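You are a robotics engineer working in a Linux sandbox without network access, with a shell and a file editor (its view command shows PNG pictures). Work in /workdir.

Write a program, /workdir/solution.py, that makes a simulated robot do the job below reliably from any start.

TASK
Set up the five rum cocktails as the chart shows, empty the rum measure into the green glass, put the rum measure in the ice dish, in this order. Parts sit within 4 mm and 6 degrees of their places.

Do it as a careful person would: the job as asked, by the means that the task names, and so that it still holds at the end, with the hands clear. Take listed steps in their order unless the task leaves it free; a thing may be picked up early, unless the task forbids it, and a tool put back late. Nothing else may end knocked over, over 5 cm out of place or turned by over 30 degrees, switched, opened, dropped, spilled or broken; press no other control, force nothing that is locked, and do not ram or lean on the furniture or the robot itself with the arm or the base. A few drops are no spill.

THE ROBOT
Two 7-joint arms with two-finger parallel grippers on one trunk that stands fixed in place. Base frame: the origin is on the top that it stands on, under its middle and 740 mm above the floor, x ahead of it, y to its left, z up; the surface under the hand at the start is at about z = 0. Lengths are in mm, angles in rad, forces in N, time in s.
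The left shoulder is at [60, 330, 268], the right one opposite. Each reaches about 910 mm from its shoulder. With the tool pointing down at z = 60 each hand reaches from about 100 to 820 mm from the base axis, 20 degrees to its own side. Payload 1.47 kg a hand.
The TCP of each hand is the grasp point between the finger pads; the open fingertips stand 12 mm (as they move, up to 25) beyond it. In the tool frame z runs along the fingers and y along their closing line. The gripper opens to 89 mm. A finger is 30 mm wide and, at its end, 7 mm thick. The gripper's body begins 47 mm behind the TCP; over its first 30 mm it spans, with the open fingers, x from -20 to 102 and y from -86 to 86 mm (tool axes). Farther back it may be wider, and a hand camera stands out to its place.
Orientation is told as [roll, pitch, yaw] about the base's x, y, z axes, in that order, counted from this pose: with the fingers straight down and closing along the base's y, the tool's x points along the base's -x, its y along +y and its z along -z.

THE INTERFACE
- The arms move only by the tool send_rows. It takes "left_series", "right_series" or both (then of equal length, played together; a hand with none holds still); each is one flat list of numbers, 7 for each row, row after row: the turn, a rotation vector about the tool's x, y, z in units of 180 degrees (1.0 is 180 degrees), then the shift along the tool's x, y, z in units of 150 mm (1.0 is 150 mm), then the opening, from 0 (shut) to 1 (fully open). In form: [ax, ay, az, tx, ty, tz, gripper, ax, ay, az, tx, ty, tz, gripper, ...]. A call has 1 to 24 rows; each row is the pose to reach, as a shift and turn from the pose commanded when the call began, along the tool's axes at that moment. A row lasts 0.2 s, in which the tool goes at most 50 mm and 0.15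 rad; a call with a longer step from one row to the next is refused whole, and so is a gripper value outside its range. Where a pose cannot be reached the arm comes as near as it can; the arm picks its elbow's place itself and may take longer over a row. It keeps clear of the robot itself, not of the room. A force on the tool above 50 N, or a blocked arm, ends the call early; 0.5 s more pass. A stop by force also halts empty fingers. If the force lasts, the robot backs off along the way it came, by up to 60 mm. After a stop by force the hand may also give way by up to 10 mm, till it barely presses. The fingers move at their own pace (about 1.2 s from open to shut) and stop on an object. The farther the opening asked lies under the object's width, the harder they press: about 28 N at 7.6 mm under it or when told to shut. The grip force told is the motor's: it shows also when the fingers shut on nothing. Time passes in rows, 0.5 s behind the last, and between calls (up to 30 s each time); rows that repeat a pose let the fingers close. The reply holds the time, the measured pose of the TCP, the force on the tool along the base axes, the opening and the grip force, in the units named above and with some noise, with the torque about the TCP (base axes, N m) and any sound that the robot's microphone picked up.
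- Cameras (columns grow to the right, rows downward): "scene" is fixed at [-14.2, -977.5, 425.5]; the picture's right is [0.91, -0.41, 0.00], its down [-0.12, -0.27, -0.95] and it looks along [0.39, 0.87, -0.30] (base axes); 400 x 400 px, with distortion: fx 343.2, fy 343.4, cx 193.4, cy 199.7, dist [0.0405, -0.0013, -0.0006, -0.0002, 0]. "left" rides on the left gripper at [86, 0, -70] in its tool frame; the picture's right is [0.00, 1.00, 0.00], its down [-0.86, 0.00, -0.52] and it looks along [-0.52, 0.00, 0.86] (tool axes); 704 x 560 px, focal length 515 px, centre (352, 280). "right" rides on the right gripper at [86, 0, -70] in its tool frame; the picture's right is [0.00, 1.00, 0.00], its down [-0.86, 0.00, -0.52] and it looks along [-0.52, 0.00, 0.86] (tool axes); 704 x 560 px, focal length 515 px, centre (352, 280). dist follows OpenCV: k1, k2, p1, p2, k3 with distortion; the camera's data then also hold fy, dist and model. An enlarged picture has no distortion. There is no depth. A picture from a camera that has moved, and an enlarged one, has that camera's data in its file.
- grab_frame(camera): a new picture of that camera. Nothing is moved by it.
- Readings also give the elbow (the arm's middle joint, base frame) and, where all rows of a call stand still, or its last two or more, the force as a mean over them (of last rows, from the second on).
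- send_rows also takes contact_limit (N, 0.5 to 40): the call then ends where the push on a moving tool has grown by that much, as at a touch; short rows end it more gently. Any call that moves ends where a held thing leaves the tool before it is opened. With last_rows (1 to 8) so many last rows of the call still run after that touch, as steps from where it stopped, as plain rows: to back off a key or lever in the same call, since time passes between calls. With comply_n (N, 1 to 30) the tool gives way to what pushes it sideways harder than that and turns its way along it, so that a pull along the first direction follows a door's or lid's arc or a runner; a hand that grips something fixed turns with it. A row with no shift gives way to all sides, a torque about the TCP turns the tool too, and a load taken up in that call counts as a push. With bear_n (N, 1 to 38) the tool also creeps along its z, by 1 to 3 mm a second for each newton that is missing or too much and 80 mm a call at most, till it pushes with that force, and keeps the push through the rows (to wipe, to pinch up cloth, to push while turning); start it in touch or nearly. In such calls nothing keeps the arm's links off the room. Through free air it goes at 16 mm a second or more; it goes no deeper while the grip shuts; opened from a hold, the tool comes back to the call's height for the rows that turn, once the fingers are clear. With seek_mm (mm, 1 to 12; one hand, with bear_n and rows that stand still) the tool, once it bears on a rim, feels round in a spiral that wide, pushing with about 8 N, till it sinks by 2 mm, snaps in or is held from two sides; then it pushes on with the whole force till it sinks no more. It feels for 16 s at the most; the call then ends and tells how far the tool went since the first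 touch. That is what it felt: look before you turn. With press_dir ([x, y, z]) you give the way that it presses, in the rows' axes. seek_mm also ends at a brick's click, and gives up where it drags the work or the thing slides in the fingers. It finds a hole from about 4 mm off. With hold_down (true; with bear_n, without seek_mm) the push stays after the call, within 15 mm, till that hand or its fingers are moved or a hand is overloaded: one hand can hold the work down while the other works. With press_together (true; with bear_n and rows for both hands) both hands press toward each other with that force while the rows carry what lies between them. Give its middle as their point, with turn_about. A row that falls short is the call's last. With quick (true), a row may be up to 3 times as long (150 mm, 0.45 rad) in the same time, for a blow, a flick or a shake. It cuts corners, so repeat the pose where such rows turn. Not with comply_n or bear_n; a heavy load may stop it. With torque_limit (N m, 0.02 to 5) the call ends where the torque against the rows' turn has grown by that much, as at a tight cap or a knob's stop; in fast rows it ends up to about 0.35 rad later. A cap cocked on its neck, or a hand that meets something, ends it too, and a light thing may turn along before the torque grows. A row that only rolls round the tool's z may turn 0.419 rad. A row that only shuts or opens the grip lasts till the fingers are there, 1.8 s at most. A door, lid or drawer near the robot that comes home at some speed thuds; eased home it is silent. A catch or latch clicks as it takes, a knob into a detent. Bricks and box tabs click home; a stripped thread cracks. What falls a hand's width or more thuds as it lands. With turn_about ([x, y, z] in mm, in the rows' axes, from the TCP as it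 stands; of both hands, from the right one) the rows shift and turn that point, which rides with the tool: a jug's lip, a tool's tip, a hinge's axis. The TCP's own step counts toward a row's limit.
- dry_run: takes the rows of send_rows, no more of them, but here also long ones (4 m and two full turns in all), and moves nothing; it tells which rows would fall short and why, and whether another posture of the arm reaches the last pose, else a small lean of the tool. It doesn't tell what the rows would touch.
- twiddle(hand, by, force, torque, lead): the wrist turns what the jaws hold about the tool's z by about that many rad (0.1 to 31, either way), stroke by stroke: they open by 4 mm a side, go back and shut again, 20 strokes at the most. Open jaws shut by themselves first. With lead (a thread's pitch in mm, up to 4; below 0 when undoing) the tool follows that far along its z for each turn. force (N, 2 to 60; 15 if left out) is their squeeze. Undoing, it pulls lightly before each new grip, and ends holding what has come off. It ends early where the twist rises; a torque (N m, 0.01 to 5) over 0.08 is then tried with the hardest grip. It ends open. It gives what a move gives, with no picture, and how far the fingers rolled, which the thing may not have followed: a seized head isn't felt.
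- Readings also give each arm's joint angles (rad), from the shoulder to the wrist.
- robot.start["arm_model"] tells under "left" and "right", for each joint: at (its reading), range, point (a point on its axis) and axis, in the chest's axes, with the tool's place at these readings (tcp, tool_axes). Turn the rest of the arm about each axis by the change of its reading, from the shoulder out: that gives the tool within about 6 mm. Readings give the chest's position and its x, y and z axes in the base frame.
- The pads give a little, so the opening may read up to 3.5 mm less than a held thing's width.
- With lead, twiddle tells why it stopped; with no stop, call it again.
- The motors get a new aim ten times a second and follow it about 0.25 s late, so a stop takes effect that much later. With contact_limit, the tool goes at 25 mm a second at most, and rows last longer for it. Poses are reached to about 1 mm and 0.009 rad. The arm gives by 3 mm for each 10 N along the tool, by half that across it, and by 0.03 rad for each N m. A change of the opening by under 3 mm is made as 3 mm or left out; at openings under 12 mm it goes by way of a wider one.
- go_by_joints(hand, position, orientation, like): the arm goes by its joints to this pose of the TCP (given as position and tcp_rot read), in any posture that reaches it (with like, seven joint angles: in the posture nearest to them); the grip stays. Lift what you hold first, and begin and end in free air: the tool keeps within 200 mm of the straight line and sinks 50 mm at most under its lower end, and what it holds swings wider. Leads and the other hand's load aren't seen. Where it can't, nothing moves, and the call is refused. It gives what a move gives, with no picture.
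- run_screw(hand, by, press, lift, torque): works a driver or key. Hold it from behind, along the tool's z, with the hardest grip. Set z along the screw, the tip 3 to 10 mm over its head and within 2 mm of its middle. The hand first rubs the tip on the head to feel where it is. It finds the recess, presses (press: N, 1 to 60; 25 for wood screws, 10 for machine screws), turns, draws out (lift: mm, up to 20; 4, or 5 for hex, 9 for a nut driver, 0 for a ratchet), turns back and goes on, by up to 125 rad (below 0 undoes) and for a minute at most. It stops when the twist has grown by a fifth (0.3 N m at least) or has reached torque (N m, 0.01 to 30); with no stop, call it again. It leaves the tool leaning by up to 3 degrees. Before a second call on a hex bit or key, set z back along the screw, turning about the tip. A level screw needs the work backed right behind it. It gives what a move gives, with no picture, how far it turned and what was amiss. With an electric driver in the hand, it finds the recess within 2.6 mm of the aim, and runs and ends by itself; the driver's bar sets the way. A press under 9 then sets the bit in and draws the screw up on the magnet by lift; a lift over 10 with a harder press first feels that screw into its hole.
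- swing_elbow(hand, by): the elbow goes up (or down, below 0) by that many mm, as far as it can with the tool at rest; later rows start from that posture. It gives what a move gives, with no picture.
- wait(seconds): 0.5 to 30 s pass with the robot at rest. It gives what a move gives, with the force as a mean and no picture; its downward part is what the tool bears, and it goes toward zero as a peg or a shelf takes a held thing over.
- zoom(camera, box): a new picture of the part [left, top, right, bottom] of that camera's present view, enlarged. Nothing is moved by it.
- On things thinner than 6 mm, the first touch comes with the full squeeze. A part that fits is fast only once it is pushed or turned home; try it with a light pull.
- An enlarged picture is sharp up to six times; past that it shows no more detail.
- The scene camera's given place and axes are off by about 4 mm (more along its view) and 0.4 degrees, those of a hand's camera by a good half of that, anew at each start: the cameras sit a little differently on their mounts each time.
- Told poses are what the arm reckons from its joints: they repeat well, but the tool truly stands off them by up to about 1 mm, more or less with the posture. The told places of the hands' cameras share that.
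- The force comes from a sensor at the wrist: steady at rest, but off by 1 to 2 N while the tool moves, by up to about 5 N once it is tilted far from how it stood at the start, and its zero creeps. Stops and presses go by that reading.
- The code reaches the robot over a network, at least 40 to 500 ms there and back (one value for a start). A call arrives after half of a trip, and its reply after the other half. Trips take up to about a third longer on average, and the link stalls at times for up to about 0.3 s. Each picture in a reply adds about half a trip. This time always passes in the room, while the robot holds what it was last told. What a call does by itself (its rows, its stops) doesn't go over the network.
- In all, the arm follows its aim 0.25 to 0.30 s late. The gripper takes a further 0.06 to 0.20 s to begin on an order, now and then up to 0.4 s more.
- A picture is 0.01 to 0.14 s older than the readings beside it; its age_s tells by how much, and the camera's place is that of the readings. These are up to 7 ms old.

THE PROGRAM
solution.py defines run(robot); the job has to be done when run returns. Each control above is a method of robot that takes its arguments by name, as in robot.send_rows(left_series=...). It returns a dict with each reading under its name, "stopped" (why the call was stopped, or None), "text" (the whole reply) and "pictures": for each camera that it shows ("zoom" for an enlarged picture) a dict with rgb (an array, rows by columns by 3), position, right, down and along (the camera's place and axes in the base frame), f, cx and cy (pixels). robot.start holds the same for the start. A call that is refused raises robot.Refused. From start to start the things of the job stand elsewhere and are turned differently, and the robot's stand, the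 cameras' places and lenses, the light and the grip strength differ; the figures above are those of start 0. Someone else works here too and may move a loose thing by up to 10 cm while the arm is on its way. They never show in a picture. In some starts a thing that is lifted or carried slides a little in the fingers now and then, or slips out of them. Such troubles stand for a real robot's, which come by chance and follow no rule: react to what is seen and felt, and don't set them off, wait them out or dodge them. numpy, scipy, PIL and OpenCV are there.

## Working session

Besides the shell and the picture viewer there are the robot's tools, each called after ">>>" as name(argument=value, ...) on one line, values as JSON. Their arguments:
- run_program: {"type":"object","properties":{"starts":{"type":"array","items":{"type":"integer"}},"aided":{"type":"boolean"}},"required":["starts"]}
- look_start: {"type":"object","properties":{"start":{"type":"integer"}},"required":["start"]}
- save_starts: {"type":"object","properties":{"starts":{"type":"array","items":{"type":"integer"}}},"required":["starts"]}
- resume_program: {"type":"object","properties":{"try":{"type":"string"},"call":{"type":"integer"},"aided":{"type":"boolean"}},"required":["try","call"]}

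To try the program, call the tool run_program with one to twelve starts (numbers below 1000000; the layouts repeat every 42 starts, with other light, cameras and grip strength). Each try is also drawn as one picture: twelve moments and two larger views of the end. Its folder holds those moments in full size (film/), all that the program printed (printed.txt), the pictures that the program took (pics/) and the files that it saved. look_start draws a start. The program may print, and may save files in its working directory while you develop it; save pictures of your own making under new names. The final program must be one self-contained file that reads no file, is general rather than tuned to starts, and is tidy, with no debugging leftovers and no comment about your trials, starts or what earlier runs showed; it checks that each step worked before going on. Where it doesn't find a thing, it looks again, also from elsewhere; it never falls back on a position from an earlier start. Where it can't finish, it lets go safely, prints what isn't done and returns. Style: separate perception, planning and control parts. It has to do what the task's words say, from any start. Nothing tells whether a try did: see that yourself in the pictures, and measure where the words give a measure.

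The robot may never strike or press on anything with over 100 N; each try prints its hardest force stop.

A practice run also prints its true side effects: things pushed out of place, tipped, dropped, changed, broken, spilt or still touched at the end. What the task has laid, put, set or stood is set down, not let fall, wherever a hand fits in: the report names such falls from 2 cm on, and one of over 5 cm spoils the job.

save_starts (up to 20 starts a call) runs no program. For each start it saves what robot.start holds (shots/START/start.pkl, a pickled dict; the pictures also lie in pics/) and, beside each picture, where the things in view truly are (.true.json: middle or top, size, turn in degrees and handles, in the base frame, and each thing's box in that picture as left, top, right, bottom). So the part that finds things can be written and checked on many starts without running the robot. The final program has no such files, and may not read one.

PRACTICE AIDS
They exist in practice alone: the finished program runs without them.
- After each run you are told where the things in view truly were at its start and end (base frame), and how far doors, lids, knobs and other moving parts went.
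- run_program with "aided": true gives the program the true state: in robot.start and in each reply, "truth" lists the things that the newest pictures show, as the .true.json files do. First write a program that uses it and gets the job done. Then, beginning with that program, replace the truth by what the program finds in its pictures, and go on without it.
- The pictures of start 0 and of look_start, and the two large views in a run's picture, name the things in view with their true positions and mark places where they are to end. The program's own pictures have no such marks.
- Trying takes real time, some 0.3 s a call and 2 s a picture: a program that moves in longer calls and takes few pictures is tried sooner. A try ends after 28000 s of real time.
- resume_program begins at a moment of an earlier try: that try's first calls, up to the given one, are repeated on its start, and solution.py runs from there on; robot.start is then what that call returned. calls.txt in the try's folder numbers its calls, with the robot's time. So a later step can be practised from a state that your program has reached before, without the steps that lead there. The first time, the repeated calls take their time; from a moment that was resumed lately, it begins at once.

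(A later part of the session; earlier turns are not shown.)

```bash
cd /workdir && wc -l src/*.py && cat src/3_planning.py
```

```text
   276 src/1_facts.py
   184 src/2a_core.py
   550 src/2b_find.py
   443 src/3_planning.py
   330 src/4_control.py
   393 src/5_job.py
   103 src/9_dev.py
  2279 total


# ======================================================================================
# Planning
# ======================================================================================

CARRY_HEIGHT = 190.0  # of the TCP; what hangs from the hand then clears every garnish
ANY_HEADING = tuple(np.radians(np.arange(0, 360, 15)))
RIGHTING_TILTS = (1.1, 0.95, 1.25, 0.8, 1.4, -0.8, -0.65)  # these can stand a lying vessel up
POUR_PATH = (  # the tip in degrees, and how far the lip is inside and above the glass's rim
    (22, 11, 42), (32, 12, 30), (45, 13, 20),
    (60, 14, 16), (75, 15, 14), (90, 17, 14), (105, 20, 14),
)


class Arm:
    """The kinematics of one arm, for judging poses before the robot is asked about them."""

    def __init__(self, model, chest):
        self.rest = np.array(model["at"])
        self.low, self.high = np.array(model["range"]).T
        self.low[[3, 5]] = 0.72, 0.3  # the elbow is not to stretch, nor the wrist to flip over
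        self.points = np.array(model["point"]) + chest
        self.axes = np.array(model["axis"])
        self.tcp = np.array(model["tcp"]) + chest
        self.tool = np.array(model["tool_axes"]).T
        self.shoulder = self.points[0]
        self.swing_sense, self.roll_sense = np.sign(self.axes[[0, 6], 2])

    def azimuth(self, place):
        return np.arctan2(place[1] - self.shoulder[1], place[0] - self.shoulder[0])

    def twist(self, pose):
        """The heading against the arm's own direction: 0 in the middle of the wrist's range."""
        return wrap(pose.heading - self.azimuth(pose.place) - np.pi)

    def forward(self, joints):
        """Joint points, joint axes, TCP and tool axes for many postures at once."""
        turn, shift = np.tile(np.eye(3), (len(joints), 1, 1)), np.zeros((len(joints), 3))
        points, axes = [], []
        for point, axis, angles in zip(self.points, self.axes, (joints - self.rest).T):
            points.append(turn @ point + shift)
            axes.append(turn @ axis)
            turn = turn @ Rotation.from_rotvec(angles[:, None] * axis).as_matrix()
            shift = points[-1] - turn @ point
        return np.stack(points, 1), np.stack(axes, 1), turn @ self.tcp + shift, turn @ self.tool

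    def postures(self, poses):
        """Elbow-up postures for the poses, and how much room (rad) each leaves to the limits."""
        places, tools = np.array([p.place for p in poses]), np.array([p.axes for p in poses])
        joints = np.tile([0.0, -0.2, 0.0, 1.9, 0.0, 1.4, 0.0], (len(poses), 1))
        joints[:, 0] = [self.swing_sense * self.azimuth(place) for place in places]
        joints[:, 6] = [self.roll_sense * self.twist(pose) for pose in poses]
        for step in range(36):
            points, axes, tcp, tool = self.forward(joints)
            turn = Rotation.from_matrix(tools @ tool.transpose(0, 2, 1)).as_rotvec()
            error = np.hstack([(places - tcp) / 300, turn])[..., None]
            jacobian = np.concatenate([np.cross(axes, tcp[:, None] - points) / 300, axes], 2)
            inverse = jacobian @ np.linalg.inv(
                jacobian.transpose(0, 2, 1) @ jacobian + 1e-3 * np.eye(6))
            pull = (joints * [0, 0, -0.4, 0, -0.1, 0, 0])[..., None] * (step < 28)
            change = (inverse @ (error - jacobian.transpose(0, 2, 1) @ pull) + pull)[..., 0]
            joints += change / np.maximum(1, np.abs(change).max(1, keepdims=True) / 0.3)
        slack = np.minimum(joints - self.low, self.high - joints).min(1)
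        return joints, np.where(np.abs(error).max((1, 2)) < 0.01, slack, -1.0)

    def elbow_height(self, pose):
        return self.forward(self.postures([pose])[0])[0][0, 3, 2]

    def link_spheres(self, joints):
        """Spheres (x, y, z, radius) along the forearm and the wrist."""
        points = self.forward(joints)[0]
        elbow, wrist, flange = points[:, 3], points[:, 5], points[:, 6]
        middles = [wrist + (elbow - wrist) * share for share in (0, 0.2, 0.4, 0.7)]
        middles = np.stack(middles + [(wrist + flange) / 2], 1)
        return np.concatenate([middles, np.full(middles.shape[:2] + (1,), 55.0)], 2)


def hand_spheres(opening):
    """Spheres (x, y, z, radius) in the tool's axes that fill the hand at this opening."""
    tip, half = tip_reach(opening), opening / 2
    spheres = [(90, 0, -81, 19), (58, 0, -106, 9), (0, 0, -180, 42), (0, 0, -225, 48)]
    for side in (-1, 1):
        spheres += [(x, side * (half + 3.5), tip - 3.5, 3.5) for x in (-12, 0, 12)]
        spheres += [(x, side * (half + 6.5), tip - back, 6.5)
                    for x in (-9, 9) for back in (16, 27, 38)]
        spheres += [(0, side * (half + 12), tip - 48, 11), (0, side * (half + 26), tip - 60, 9),
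                    (0, side * (half * 0.8 + 43), tip - 76, 10)]
        spheres += [(0, side * 27, -70, 27), (0, side * 20, -102, 33), (0, side * 14, -132, 37)]
    return np.array(spheres, float)


def spheres_at(poses, spheres):
    middles = np.array([spheres[:, :3] @ pose.axes.T + pose.place for pose in poses])
    return np.concatenate([middles, np.broadcast_to(spheres[:, 3:], (*middles.shape[:2], 1))], 2)


def block_gap(blocks, spheres):
    """The least distance to upright blocks for each set of spheres (sets, spheres, 4).

    A block is x, y, yaw, half length, half width, corner radius and the height of its top.
    """
    x, y, yaw, half_x, half_y, corner, top = np.reshape(blocks, (-1, 7)).T
    dx, dy, z = spheres[..., :1] - x, spheres[..., 1:2] - y, spheres[..., 2:3]
    out_x = np.abs(dx * np.cos(yaw) + dy * np.sin(yaw)) - half_x
    out_y = np.abs(dy * np.cos(yaw) - dx * np.sin(yaw)) - half_y
    aside = np.hypot(np.maximum(out_x, 0), np.maximum(out_y, 0)) - corner
    gaps = np.where((aside > 0) & (z > top), np.hypot(aside, z - top), np.maximum(aside, z - top))
    return (gaps - spheres[..., 3:]).min((1, 2), initial=1000.0)


def trunk_gap(arm, spheres, own_radius):
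    """The gap to the middle post and the arms' columns, with the margins that the robot keeps."""
    x, y, _ = arm.shoulder
    return block_gap([(x, y, 0, 0, 0, own_radius, 330), (x, -y, 0, 0, 0, 97, 350),
                      (0, 0, 0, 0, 0, 60, 110), (-20, 0, 0, 0, 0, own_radius - 35, 800)], spheres)


class Room:
    """What must not be touched: the things on the counter, the counter and the charts."""

    def __init__(self, world, without=()):
        self.blocks = [(*thing.middle[:2], thing.yaw, *thing.outline) for thing in world.things
                       if thing not in without]
        self.failed_grips = world.failed_grips
        # The charts lean back from behind everything that stands on the counter.
        self.chart_foot = max([CHART_FOOT] + [
            thing.middle[0] + (18 + 25 * abs(np.cos(thing.yaw)) if thing.lean else 35)
            for thing in world.things])

    def chart_gap(self, spheres):
        x, z, radius = spheres[..., 0], spheres[..., 2], spheres[..., 3]
        face = (self.chart_foot - x) * np.cos(CHART_LEAN) + z * np.sin(CHART_LEAN)
        return (np.maximum(face, z - CHART_HEIGHT) - radius).min(1)

    def gap(self, spheres):
        counter = (spheres[..., 2] - spheres[..., 3]).min(1) + 10
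        return np.min([block_gap(self.blocks, spheres), self.chart_gap(spheres), counter], 0)

    def doubt(self, pose, chart_gap):
        """What speaks against a pose that seems clear: a chart that stands askew comes nearer
        than the others, and a grip that has failed may fail again."""
        failures = sum(np.linalg.norm(pose.place - other.place) < 25
                       and np.trace(pose.axes.T @ other.axes) > 2.6 for other in self.failed_grips)
        return 0.3 * max(1 - chart_gap / 50, 0) + 0.7 * failures


@dataclass
class Way:
    """One way to do a stage of a step: the poses that it passes, and how good it is."""

    poses: list
    merit: float = 0.0


def rank(arm, room, candidates, opening, load=None):
    """The candidates (lists of poses of one length) that are in reach and clear, best first."""
    poses = [pose for candidate in candidates for pose in candidate]
    if not poses:
        return []
    joints, slack = arm.postures(poses)
    hand, links = spheres_at(poses, hand_spheres(opening)), arm.link_spheres(joints)
    gap = np.minimum(room.gap(hand), room.gap(links) / 2)
    if load is not None:
        gap = np.minimum(gap, room.gap(spheres_at(poses, load)))
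    trunk = np.minimum(trunk_gap(arm, hand, 85), trunk_gap(arm, links, 45))
    twist = np.abs([arm.twist(pose) for pose in poses])
    bend = np.abs(joints[:, [2, 4]]).sum(1)
    doubt = list(map(room.doubt, poses, room.chart_gap(np.concatenate([hand, links], 1))))
    gap, slack, trunk = np.reshape([gap, slack, trunk], (3, len(candidates), -1)).min(2)
    twist, bend, doubt = np.reshape([twist, bend, doubt], (3, len(candidates), -1)).max(2)
    merit = (np.minimum(gap / 10, 1) + np.minimum(slack, 0.5) + np.minimum(trunk / 25, 1)
             - 0.05 * twist - 0.1 * bend - doubt)
    good = (gap >= 2) & (slack > -0.03) & (trunk > -15) & (twist < 3.0)
    return sorted((Way(candidates[k], merit[k]) for k in np.flatnonzero(good)),
                  key=lambda way: -way.merit)


@dataclass(frozen=True)
class Hold:
    """How a kind of thing is held."""

    width: float  # of the thing between the fingers
    opening: float  # on the way to it
    squeezes: tuple  # the openings to ask for, the gentlest first
    height: float  # of the grip over the thing's foot
    depth: float  # how far beyond the TCP the grip is
    turns: tuple  # the headings that suit the thing, against its own yaw
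    tilts: tuple  # the tilts that may be used while the thing is upright, the best first
    lead: float = 0.0  # how far the grip moves to the fingers' lower corner for each rad of tilt
    cost: float = 0.0  # what speaks against it
    roll: float = 0.0  # a quarter turn for a vessel that is held by its two ends
    spin: float = 0.0  # of the hand about the axis of a lying vessel

    def axes(self, tilt):
        """The thing's axes in the tool's."""
        return aimed(0, tilt, self.roll).axes.T

    def foot(self, tilt):
        """Where the thing's foot is in the tool's axes."""
        return [-self.lead * tilt, 0, self.depth] - self.axes(tilt) @ (self.height * UP)

    def can_stand(self, tilt):
        """Whether a vessel that is held so can be set down upright."""
        return not self.roll and min(RIGHTING_TILTS) - 0.1 < tilt < max(RIGHTING_TILTS) + 0.1

    def over_lying(self, thing, tilt):
        """The aim of a hand on a lying vessel that has this tilt once the vessel is upright."""
        on_upright = aimed(self.spin + np.pi * (tilt > 0), tilt, self.roll)
        return Pose.of(thing.foot, thing.axes @ on_upright.axes)


def holds_for(shape, measure_empty=False):
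    leans = (0.0, 0.25, -0.25, 0.45, -0.45, 0.65, -0.65)
    if shape in FRUIT_SIZES:  # barely squeezed: fruit is soft
        return [Hold(FRUIT_THICKNESS, 18.0, (6.3, 6.15, 6.0), FRUIT_SIZES[shape][1] - 14,
                     tip_reach(FRUIT_THICKNESS), (0, np.pi), leans)]
    if shape == "ice":  # by its top edge: the fingers do not fit into a glass with it
        return [Hold(ICE_SIDE, 46.0, (26.0,), ICE_SIDE - 7, tip_reach(ICE_SIDE), ANY_HEADING[::6],
                     leans, 12.0)]
    if shape == "glass":
        return [Hold(57.0, 76.0, (50.0,), 62.0, 0.0, ANY_HEADING, (0.0, 0.3, 0.6, -0.3, 0.85))]
    if shape == "measure":  # to pour, the hand leans against the way that it will tip
        tilts = (0.45, 0.15, 0.75, -0.7) if measure_empty else (0.95, 1.1, 0.8, -0.65, -0.8)
        return [Hold(42.0, 66.0, (36.0,), 40.0, 0.0, ANY_HEADING, tilts)]
    return holds_for_lying(*VESSELS[shape.removeprefix("lying ")])


def holds_for_lying(length, radius, foot_radius):
    """A lying vessel may be hemmed in: then it is taken near an end, with the fingertips only,
    or by its two ends."""
    aslant, holds = (*RIGHTING_TILTS, 1.55, -1.55, -1.75, 1.75, -1.3, -1.95), []
    for cost, (shallow, share) in enumerate(product((False, True), (0.6, 0.3, 0.8))):
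        width = 2 * (foot_radius + share * (radius - foot_radius))
        depth = tip_reach(width) - (4.0 if shallow else width / 2 - 11.0)
        holds.append(Hold(width, width + 14, (width - 8,), share * length, depth, ANY_HEADING,
                          aslant, cost=0.3 * cost))
    for roll, spin in product((np.pi / 2, -np.pi / 2), (0, 0.3, -0.3, 0.6, -0.6)):
        holds.append(Hold(length, min(length + 14, FULL_OPENING), (length - 8,), length / 2,
                          tip_reach(length) + 3, (), (0.0,), cost=1 + abs(spin),
                          roll=roll, spin=spin - roll))
    return holds


def from_above(pose):
    """The poses on the way straight down to a pose."""
    return [pose.raised_to(max(CARRY_HEIGHT, pose.place[2] + 35)), pose.shifted(35 * UP), pose]


def ways_to(arm, room, hold, tilt, foot, yaw):
    """The ways down to where a thing held so has its foot here and is turned by yaw."""
    poses = [aimed(yaw + turn, tilt).bringing(hold.foot(tilt), foot) for turn in hold.turns]
    return rank(arm, room, [from_above(pose) for pose in poses], hold.opening)


def ways_onto(arm, room, hold, tilt, thing):
    """The ways down to a thing, be it standing or lying."""
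    if not thing.lean:
        return ways_to(arm, room, hold, tilt, thing.foot, thing.yaw)
    pose = hold.over_lying(thing, tilt).bringing(hold.foot(tilt), thing.foot)
    return rank(arm, room, [from_above(pose)], hold.opening)


def ways_to_look(arm, room, point, distance, tilt, headings):
    """The ways to hold the camera so that it has a point in the middle of its picture."""
    ahead = CAMERA_PLACE + distance * np.array([-np.sin(CAMERA_SLANT), 0, np.cos(CAMERA_SLANT)])
    poses = [aimed(heading, tilt).bringing(ahead, point) for heading in headings]
    return rank(arm, room, [[pose] for pose in poses if pose.place[2] > CARRY_HEIGHT], FULL_OPENING)


def hovering(pose, opening, top):
    """The pose straight over another one at which all of the hand is just clear of a height."""
    spheres = spheres_at([pose], hand_spheres(opening))[0]
    return pose.shifted((top + 12 - (spheres[:, 2] - spheres[:, 3]).min()) * UP)


def ice_release(glass, tilt):
    """Where the foot of a held ice block is when the fingers are just over the glass's rim."""
    hold = holds_for("ice")[0]
    corner = (FINGER_WIDTH / 2 - hold.lead * abs(tilt)) * np.sin(abs(tilt))
    return glass.foot + (GLASS_HEIGHT + 1.5 + corner - hold.height) * UP


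def fruit_seat(glass, kind, yaw):
    """Where the foot of a piece of fruit is when its slit sits on the glass's rim."""
    return glass.foot + SLIT_RADIUS * bearing(yaw) + (GLASS_HEIGHT - FRUIT_SIZES[kind][2]) * UP


class Groping:
    """Where to aim next while a thing keeps landing on the edge of its seat. The seat lies at
    one of the offsets, likely within `spread`, and takes the thing from up to `play` away."""

    def __init__(self, offsets, spread, play):
        self.offsets = offsets
        self.chances = np.exp(-0.5 * (np.linalg.norm(offsets, axis=1) / spread) ** 2)
        self.takes = np.exp(-(np.linalg.norm(offsets[:, None] - offsets, axis=2) / play) ** 4)

    def aim(self):
        return self.offsets[np.argmax(self.takes @ self.chances)]

    def missed(self, landing):
        nearest = np.argmin(np.linalg.norm(self.offsets - landing, axis=1))
        self.chances *= 1 - 0.8 * self.takes[nearest]


def pouring(foot, level, onward, glass):
    """Poses that tip the held measure toward `onward` over a glass, its lip coming down as it tips.

    `foot` is the measure's, in the tool's axes; in the pose `level` it stands upright.
    """
    lip = foot + level.axes.T @ (MEASURE_RADIUS * onward + MEASURE_HEIGHT * UP)
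    poses = []
    for tip, inside, above in POUR_PATH:
        turn = Rotation.from_rotvec(np.radians(tip) * np.cross(UP, onward)).as_matrix()
        spot = glass.foot + (inside - RIM_RADIUS) * onward + (GLASS_HEIGHT + above) * UP
        poses.append(Pose.of(spot, turn @ level.axes).bringing(lip, spot))
    return [poses[0].raised_to(max(CARRY_HEIGHT, poses[0].place[2]))] + poses


def ways_to_pour(arm, room, hold, tilt, glass):
    """The hand swings over from the tilt that it has. Tipping a little askew, it passes
    beside the upright, which helps near a column."""
    foot, level = hold.foot(tilt), aimed(0, tilt).axes
    load = [(*(foot + level.T @ [*(radius - 5) * bearing(angle)[:2], z]), 5)
            for radius, z in ((MEASURE_FOOT_RADIUS, 4), (19, 28), (MEASURE_RADIUS, 52))
            for angle in ANY_HEADING[::3]]
    spheres = np.vstack([hand_spheres(hold.width), load])
    ways = []
    for skew in (0, 0.3, -0.3, 0.55, -0.55):
        candidates = []
        for heading in ANY_HEADING:
            onward = -np.sign(tilt) * bearing(heading + skew)
            poses = pouring(foot, aimed(heading, tilt), onward, glass)
            lift = max(8 - room.gap(spheres_at(poses, spheres)).min(), 0)
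            if lift < 16:
                candidates.append([pose.shifted(lift * UP) for pose in poses])
        for way in rank(arm, room, candidates, hold.width, np.array(load)):
            ways.append(Way(way.poses, way.merit - 0.5 * abs(skew)))
    return sorted(ways, key=lambda way: -way.merit)


@dataclass
class Plan:
    """Which thing to take, with which arm and how, and the ways for each stage from the pick on."""

    arm: Arm
    thing: Thing
    hold: Hold
    tilt: float
    ways: list

    @property
    def merit(self):
        detour = self.thing.lean != 0 and not self.hold.can_stand(self.tilt)
        cost = abs(abs(self.tilt) - self.hold.tilts[0]) + self.hold.cost + detour
        return min(stage[0].merit for stage in self.ways) - cost


def plans_for(arms, world, things, stages):
    """The plans for taking one of the things that leave all the later stages in reach too.
    A stage maps an arm, a room, a hold and a tilt to ways."""
    holds, plans = holds_for(things[0].shape, world.measure_empty), []
    grips = [(hold, tilt) for hold in holds for tilt in hold.tilts]
    for (hold, tilt), thing, arm in product(grips, things, arms):
        room = Room(world, [thing])
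        ways = [ways_onto(arm, room, hold, tilt, thing)]
        for stage in stages:
            ways.append(ways[-1] and stage(arm, room, hold, tilt))
        if all(ways):
            plans.append(Plan(arm, thing, hold, tilt, ways))
    return plans


def resting_places(world, thing, can_stand, near):
    """How a held thing may be set down: as it stood, else on one of the nearest free spots. A
    lying vessel is stood up; if the hold does not allow that, it is laid with room for another."""
    others = [other for other in world.things if other is not thing]
    room = 55 if not thing.lean else 75
    spots = box(np.arange(250, 460, 25), np.arange(-600, 610, 25), (0,))
    spots = sorted((spot for spot in spots if all(other.gap_to(spot) > room for other in others)),
                   key=lambda spot: level_distance(spot, near) + 3 * abs(spot[0] - 350))
    standing = [replace(thing, foot=spot, lean=0.0) for spot in spots[:24:3]]
    if not thing.lean:
        return [thing, *standing]
    if can_stand:
        return standing
    lying = [replace(spot, yaw=yaw).fallen_over()
             for spot in standing[:4] for yaw in np.radians([180, 135, 225, 90, 270])]
    return [replace(laid, foot=laid.foot + at_height(laid.foot - laid.middle, 0)) for laid in lying]


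def sweep(arm, start, goal, start_twist=None, count=12):
    """Poses between two poses that keep the wrist in its range and the hand off its own column."""
    start_twist = arm.twist(start) if start_twist is None else start_twist
    keep_off = min(290.0, *(level_distance(end.place, arm.shoulder) for end in (start, goal)))
    poses = []
    for share in np.arange(1, count + 1) / count:
        place = start.place + share * (goal.place - start.place)
        short = keep_off - level_distance(place, arm.shoulder)
        place = place + max(short, 0) * bearing(arm.azimuth(place))
        twist = start_twist + share * (arm.twist(goal) - start_twist)
        lean = (start.angles + share * (goal.angles - start.angles))[1:]
        poses.append(Pose(place, arm.azimuth(place) + np.pi + twist, *lean))
    return poses


def routes(arm, room, start, start_twist, goal, opening):
    """Yield the routes from one pose to another that are clear and in reach, each with what
    speaks against it: the direct one, then some that turn the hand in the open."""
    def margins(poses):
        hand = spheres_at(poses, hand_spheres(opening))
        gap = np.minimum(room.gap(hand), trunk_gap(arm, hand, 85) + 15)
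        return gap.min(), arm.postures(poses)[1].min()

    def turning_at(place):
        facing = arm.azimuth(place) + np.pi
        first = replace(start, place=place, heading=facing + np.clip(start_twist, -3, 3))
        second = replace(first, heading=facing + arm.twist(goal))
        return (sweep(arm, start, first, start_twist, 6) + sweep(arm, first, second, count=8)
                + sweep(arm, second, goal, count=6))

    end_gap, end_slack = margins([start, goal])
    enough = min(15.0, end_gap - 1)
    height = max(start.place[2], goal.place[2])
    for rise, share in [(0, None), *product((0, 130, 260), (0.5, 0.0, 1.0))]:
        if share is None:
            route, cost = sweep(arm, start, goal, start_twist), 0.0
        else:
            y = start.place[1] + share * (goal.place[1] - start.place[1])
            route, cost = turning_at(np.array([370.0, y, height + rise])), 0.2 + rise / 600
        gap, slack = margins(route)
        if gap >= min(enough, 0) and slack > min(end_slack, 0) - 0.1:
            yield route, cost + max(enough - gap, 0) / 10


def approaches(arm, room, start, start_twist, ways, opening):
    """Pairs of one of the best ways and a route to its first pose, the best first."""
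    found = []
    for way in ways[:10]:
        options = routes(arm, room, start, start_twist, way.poses[0], opening)
        for route, cost in islice(options, 3):
            found.append((cost - way.merit, way, route))
    return [(way, route) for _, way, route in sorted(found, key=lambda entry: entry[0])]
```

```bash
cd /workdir && cat src/5_job.py
```

```text
# ======================================================================================
# The job
# ======================================================================================

SURVEYS = (  # the spots of the left half over which the camera is held, and its height there
    ([(330, 70), (280, 270), (340, 470), (290, 660)], 520),
    ([(240, 100), (400, 200), (220, 420), (400, 560), (260, 700)], 440),
)
TRIES = 6


class Bartender:
    def __init__(self, robot):
        self.hands = [Hand(robot, "left"), Hand(robot, "right")]
        self.mishaps = Trouble, robot.Refused
        self.world = World()
        self.grasp = None  # of what is being carried
        self.spilt = False
        self.vain_searches = 0

    def make_ready(self, hand):
        """Get the other arm out of the way, and this one over the counter."""
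        room = Room(self.world)
        for other in self.hands:
            if other is not hand:
                other.park(room)
        hand.get_ready(room)

    # ---- looking

    def look_at(self, point, distance, tilt=CAMERA_SLANT, headings=ANY_HEADING):
        """A view of a point by the hand on its side, else by the other; none if neither can.
        For a close view, the hand that is already over the counter comes first."""
        room, close = Room(self.world), distance < 300
        for hand in sorted(self.hands, key=lambda h: (close and h.parked, -h.outward * point[1])):
            ways = ways_to_look(hand.arm, room, point, distance, tilt, headings)
            if ways:
                self.make_ready(hand)
                hand.opening = FULL_OPENING
                if hand.travel(ways, room):
                    return [hand.look()]
        return []

    def look_around(self, near):
        """Yield sets of views with the area that they cover: first about a place, if one is
        given, then of the whole counter."""
        if near is not None:
            spot = at_height(near, 0)
            views = self.look_at(spot, 430)
            yield views, (spot, 140.0)
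            yield views + self.look_at(spot, 400, 0.2) + self.look_at(spot, 400, 0.9), (spot, 230.0)
        for spots, height in SURVEYS:
            views = []
            for side, (x, y) in product((1, -1), spots):
                spot = np.array([x, side * y, 0.0])
                views += self.look_at(spot, height, headings=[side * np.pi / 2])
            yield views, COUNTER

    def find(self, *names):
        """Make sure that it is known where the things of these names are."""
        world = self.world
        missing = world.lacks(names)
        if not missing:
            return
        if self.vain_searches >= 3:
            raise Trouble(f"the search for the {missing[0]} is given up")
        was = world.last_seen.get(missing[0]) or world.get(HOLDERS.get(missing[0]))
        for views, area in self.look_around(was and was.foot):
            if views:
                complete(world, views, area)
            print("found", "; ".join(f"{t.name} {t.foot[0]:.0f} {t.foot[1]:.0f} {np.degrees(t.yaw):.0f}" for t in world.things if not t.served))  #dev
            if len(views) > 1:
                for name in world.lacks(names):
                    self.look_closer(find_fallen(world, views, area, name))
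            if not world.lacks(names):
                return
        self.vain_searches += 1
        raise Trouble(f"there is no sign of the {' or the '.join(world.lacks(names))}")

    def look_closer(self, guesses):
        """Add to the world the first of the guesses that a close view bears out."""
        for guess in guesses:
            views = self.look_at(at_height(guess.middle, max(guess.outline[3], 60)), 245)
            if any(self.correct(view, guess) for view in views):
                self.world.add(guess)
                return

    def correct(self, view, thing):
        """Correct a thing's place by a close view. Returns whether the view shows it there."""
        if thing.kind == "board":
            for served in self.world.load_of(thing):
                view.hide(served.placed(body_of(served)))
        found = in_sight(view, thing) and locate(view, thing)
        if found:
            self.world.move(thing, found)
        return bool(found)

    def confirm(self, view, thing):
        """Like `correct`, but a thing that should show and does not has gone missing."""
        seen = self.correct(view, thing)
        if not seen and in_sight(view, thing) and not dazzled(view, thing):
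            self.world.forget(thing)
            raise Trouble(f"the {thing.name} is not where it was")
        print("  out of sight", thing.name) if not seen else 0  #dev
        return seen

    def confirm_colour(self, view, glass):
        """Glare may have let two glasses be taken for each other from afar."""
        votes = colour_votes(view, glass)
        shown = self.world.get(f"{COLOURS[votes.argmax()]} glass")
        if votes.max() > 10 and shown is not glass and not (shown.served or glass.served):
            glass.colour, shown.colour = shown.colour, glass.colour
            raise Trouble(f"that is the {glass.name}")

    def check(self, hand, thing):
        """Make sure that a thing stands where it was let go, looking from elsewhere if need be."""
        if not self.correct(hand.look(), thing):
            middle = at_height(thing.middle, thing.outline[3])
            views = (view for tilt in (0.3, 0.0, 0.6) for view in self.look_at(middle, 260, tilt))
            if not any(self.correct(view, thing) for view in views):
                self.world.forget(thing)
                raise Trouble(f"the {thing.name} is not where it was let go")

    # ---- taking, carrying and setting down

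    def arrange(self, things, stages):
        """The best plan that the robot agrees to, with its hand made ready."""
        hands = {hand.arm: hand for hand in self.hands}
        plans = plans_for(hands, self.world, things, stages)
        for plan in sorted(plans, key=lambda plan: 0.1 * hands[plan.arm].parked - plan.merit)[:10]:
            hand, room = hands[plan.arm], Room(self.world, [plan.thing])
            self.make_ready(hand)
            if all(hand.find_route(ways, room)[0] for ways in plan.ways[::-1]):
                print("plan", hand.side, plan.tilt, round(plan.merit, 2))  #dev
                return Grasp(hand, plan)
        raise Trouble(f"neither hand can do it with the {things[0].name} where it is")

    def go_on(self, grasp, **speed):
        """Go to where the next stage begins, and return its poses."""
        poses = grasp.hand.travel(grasp.ways.pop(0), Room(self.world, [grasp.thing]), **speed)
        if not poses:
            raise Trouble(f"the {grasp.hand.side} hand finds no way")
        return poses

    def grip(self, things, stages=()):
        """Grip one of the things in a way that suits the stages that are to follow."""
        grasp = self.arrange(things, stages)
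        hand, thing, opening = grasp.hand, grasp.thing, grasp.hold.opening
        hand.set_opening(opening)
        self.go_on(grasp)
        for decisive in (self.world.holder(thing) or thing, thing):
            view = hand.look()
            self.confirm(view, decisive)
            if decisive is not thing:
                self.correct(view, thing)
            if thing.shape == "glass":
                self.confirm_colour(view, thing)
            hand.follow([hovering(grasp.pose_on(thing), opening, thing.outline[3])])
        if not grasp.close():
            self.world.failed_grips.append(grasp.pose_on(thing))
            self.world.forget(thing)
            raise Trouble(f"the fingers do not get hold of the {thing.name}")
        self.grasp = grasp
        return grasp

    def take(self, things, stages, **speed):
        grasp = self.grip(things, stages)
        grasp.hand.shift(18 * UP, step=6)
        grasp.hand.rise(**speed)
        return grasp

    def bring(self, grasp, target, spot):
        """Carry the held thing to a spot over a target, looking at the target on the way down.
        `spot` is a function, as the target's place gets corrected."""
        self.go_on(grasp)
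        grasp.inspect()
        seen = self.confirm(grasp.look(), target)
        grasp.move_to(spot())
        (self.correct if seen else self.confirm)(grasp.look(), target)

    def let_go(self, grasp, foot, opening, lift):
        """Open the fingers and draw them up and off the thing, which is now at `foot`."""
        grasp.hand.set_opening(opening)
        grasp.thing.foot, self.grasp = foot, None
        grasp.hand.shift(lift * UP, step=12)

    def put_back(self, grasp):
        """Set the held thing down on a resting place, or where it is if none is in reach."""
        hand, thing, support = grasp.hand, grasp.thing, 0.0
        room = Room(self.world, [thing])
        hand.rise(**GENTLY)
        grasp.inspect()
        for goal in resting_places(self.world, thing, grasp.hold.can_stand(grasp.tilt), hand.place):
            ways = ways_onto(hand.arm, room, grasp.hold, grasp.tilt, goal)
            if hand.travel(ways, room, **GENTLY):
                hand.follow([grasp.pose_on(goal).shifted(30 * UP)], contact_limit=5)
                hand.settle(grasp.foot, goal.foot + 25 * UP, (0.5, 0.5, 2))
                thing.yaw, thing.lean, support = goal.yaw, goal.lean, goal.foot[2]
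                break
        hand.lower(hand.in_base(grasp.foot)[2] + 20, 2, 3)
        self.let_go(grasp, at_height(hand.in_base(grasp.foot), support), grasp.hold.opening, 50)

    def stand_up(self, vessel):
        """Stand up a vessel that has fallen over; it may first have to be laid in the open."""
        for _ in range(3):
            if vessel.lean:
                grasp = self.take([vessel], [], **GENTLY)
                self.put_back(grasp)
                self.check(grasp.hand, vessel)
        if vessel.lean:
            raise Trouble(f"the {vessel.name} is still on its side")

    def recover(self):
        """After a mishap, get the hands empty and up."""
        grasp = self.grasp
        if grasp and grasp.hand.holds(grasp.hold.width):
            self.put_back(grasp)
        elif grasp:
            thing, foot, self.grasp = grasp.thing, grasp.hand.in_base(grasp.foot), None
            thing.foot, thing.lean = at_height(foot, self.world.floor_at(foot, VESSEL_SIZE)), 0.0
            self.world.forget(thing)
            grasp.hand.rest(1.5)
            grasp.hand.look()  #dev
        for hand in self.hands:
            hand.rise()

    # ---- the steps

    def place_glass(self, colour):
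        """Returns the glass, standing in its well."""
        world = self.world
        self.find(*STANDING)
        glass = world.get(f"{colour} glass")
        self.stand_up(glass)
        if not glass.served and level_distance(glass.foot, world.well(colour)) > 3.5:
            grasp = self.take([glass], [lambda *how: ways_to(*how, world.well(colour), 0)])
            self.bring(grasp, world.get("board"), lambda: world.well(colour) + 20 * UP)
            groping = Groping(box(*[np.linspace(-5, 5, 21)] * 2, (0,)), 1.4, 1.2)
            grasp.insert(world.well(colour), BOARD_TOP - WELL_FLOOR, groping, (0.4, 0.4, 1.5), 3.0)
            self.let_go(grasp, world.well(colour), 70, 55)
            self.check(grasp.hand, glass)
            if level_distance(glass.foot, world.well(colour)) > 3.5:
                raise Trouble(f"the {glass.name} is not in its well")
        glass.served = True
        return glass

    def lower_ice_into(self, glass, yaw):
        """Let a block go as deep in the glass as the fingers reach. Returns the block."""
        if not self.world.loose("ice"):
            raise Trouble("there is no ice left")
        grasp = self.take(self.world.loose("ice"), [lambda arm, room, hold, tilt: ways_to(
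            arm, Room(self.world, [glass]), hold, tilt, ice_release(glass, tilt), yaw)])
        hand, block = grasp.hand, grasp.thing
        self.bring(grasp, glass, lambda: glass.foot + (GLASS_HEIGHT + 10) * UP)
        hand.settle(grasp.foot, glass.foot + (GLASS_HEIGHT + 7) * UP, (0.8, 0.8, 1.0))
        release = ice_release(glass, grasp.tilt)
        if hand.lower(grasp.height_over(release), 2, 3):
            print("  touched", hand.in_base(grasp.foot) - release)  #dev
            hand.shift(1.0 * UP)
        if grasp.height_over(release) > 9 or not hand.holds(ICE_SIDE):
            raise Trouble("the ice does not go into the glass")
        self.let_go(grasp, glass.foot + GLASS_FLOOR * UP, 35, 45)
        block.yaw, block.served = yaw, True
        self.check(hand, block)
        return block

    def add_ice(self, colour, turn):
        """If the block has turned as it fell, its glass is turned to make up for that."""
        glass = self.place_glass(colour)
        self.find("ice")
        yaw = self.world.get("board").yaw + turn
        block = self.world.served_with(glass, "ice") or self.lower_ice_into(glass, yaw)
        for _ in range(2):
            for view in self.look_at(glass.foot + GLASS_HEIGHT * UP, 210):
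                if self.correct(view, block):
                    block.yaw = ice_yaw(view, block)
            error = wrap(yaw - block.yaw, np.pi / 2)
            if abs(error) < np.radians(3):
                break
            print("  TURN", np.degrees(error))  #dev
            grasp = self.grip([glass])
            grasp.turn(error)
            block.yaw = yaw
            self.let_go(grasp, glass.foot, 70, 75)

    def garnish(self, colour, kind):
        world, glass = self.world, self.place_glass(colour)
        self.find(kind)
        yaw, slit = world.get("board").yaw + FRUIT_BEARING, FRUIT_SIZES[kind][2]
        grasp = self.take(world.loose(kind), [lambda arm, room, hold, tilt: ways_to(
            arm, Room(world, [glass]), hold, tilt, fruit_seat(glass, kind, yaw), yaw)])
        self.bring(grasp, glass, lambda: fruit_seat(glass, kind, yaw) + (slit + 9) * UP)
        seat, fruit = fruit_seat(glass, kind, yaw), grasp.thing
        groping = Groping(np.outer(np.linspace(-5, 5, 101), bearing(yaw)), 1.0, 0.45)
        grasp.insert(seat, slit, groping, (0.3, 0.8, 1.0), 1.5)
        self.let_go(grasp, seat, grasp.hold.opening, 28)
        fruit.yaw, fruit.served = yaw, True
        self.check(grasp.hand, fruit)

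    def pour(self, grasp, glass):
        hand, poses, was = grasp.hand, self.go_on(grasp, **GENTLY), glass.foot
        self.confirm(grasp.look(), glass)
        poses = [pose.shifted(glass.foot - was) for pose in poses[1:]]
        if not hand.can_follow(poses):
            raise Trouble(f"the {hand.side} hand cannot tip the measure there")
        hand.follow(poses[:1], **GENTLY)
        has_rum(v := hand.look(), held_fit(v, "measure", grasp.foot, grasp.axes))  #dev
        for seconds in (3, 6):
            hand.follow(poses[1:], step=6, turn=0.04)
            hand.rest(seconds)
            hand.follow(poses[-2::-1], step=15, turn=0.1)
            if not has_rum(*grasp.inspect()):
                return
        raise Trouble("there is still rum in the measure")

    def set_in_dish(self, grasp, spot):
        grasp.insert(spot, 16, Groping(np.zeros((1, 3)), 1.0, 1.0), (0.5, 0.5, 2), 2.5)
        self.let_go(grasp, spot, grasp.hold.opening, 50)
        self.check(grasp.hand, grasp.thing)

    def add_rum(self):
        """Empty the measure into the green glass and set it in the middle of the dish."""
        world, glass = self.world, self.place_glass("green")
        dish, measure = world.get("dish"), world.get("measure")

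        def floor():
            return dish.point(0, 0, DISH_FLOOR)

        if measure.lean and not world.measure_empty:
            world.measure_empty = self.spilt = True
        self.stand_up(measure)
        if not world.measure_empty or level_distance(measure.foot, floor()) > 10:
            stages = [] if world.measure_empty else [lambda *how: ways_to_pour(*how, glass)]
            stages.append(lambda *how: ways_to(*how, floor(), 0))
            grasp = self.take([measure], stages, **GENTLY)
            if not world.measure_empty:
                self.pour(grasp, glass)
                world.measure_empty = True
            self.bring(grasp, dish, lambda: floor() + 26 * UP)
            self.set_in_dish(grasp, floor())
        for good_enough in (2.0, 2.5, 3.0):
            for view in self.look_at(floor() + MEASURE_HEIGHT * UP, 240):
                self.correct(view, measure)
                self.correct(view, dish)
            error = floor() - measure.foot
            print("  off middle", error)  #dev
            if np.linalg.norm(error) < good_enough:
                return
            self.set_in_dish(self.grip([measure]), measure.foot + error)
        raise Trouble("the measure is not in the middle of the dish")

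    def stand_clear(self):
        for hand in self.hands:
            hand.park(Room(self.world))

    def attempt(self, step, *arguments):
        """Do a step, beginning it anew after a mishap. Returns whether it got done."""
        for _ in range(TRIES):
            try:
                self.recover()
                step(*arguments)
                return True
            except self.mishaps as trouble:
                print(f"Trouble: {trouble}.")
        return False

    def serve(self):
        """Do the rounds in order. A step that fails gets a second chance at its round's end,
        when what was in its way may be gone."""
        rounds = [
            [(f"put the {colour} glass on the board", self.place_glass, colour)
             for colour in COLOURS],
            [(f"put ice into the {colour} glass", self.add_ice, colour, turn)
             for colour, _, turn in CHART if turn is not None],
            [(f"put the {kind} on the {colour} glass", self.garnish, colour, kind)
             for colour, kind, _ in CHART],
            [("pour the rum and put the measure into the dish", self.add_rum)],
        ]
        for steps in rounds:
            for _ in range(2):
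                steps[:] = [step for step in steps if not self.attempt(*step[1:])]
            if steps:
                break
        self.attempt(self.stand_clear)
        undone = [step[0] for steps in rounds for step in steps]
        undone += ["get the rum into the green glass: it was spilt"] * self.spilt
        print("Not done: " + "; ".join(undone) if undone else "All done.")


def run(robot):
    Bartender(robot).serve()
```

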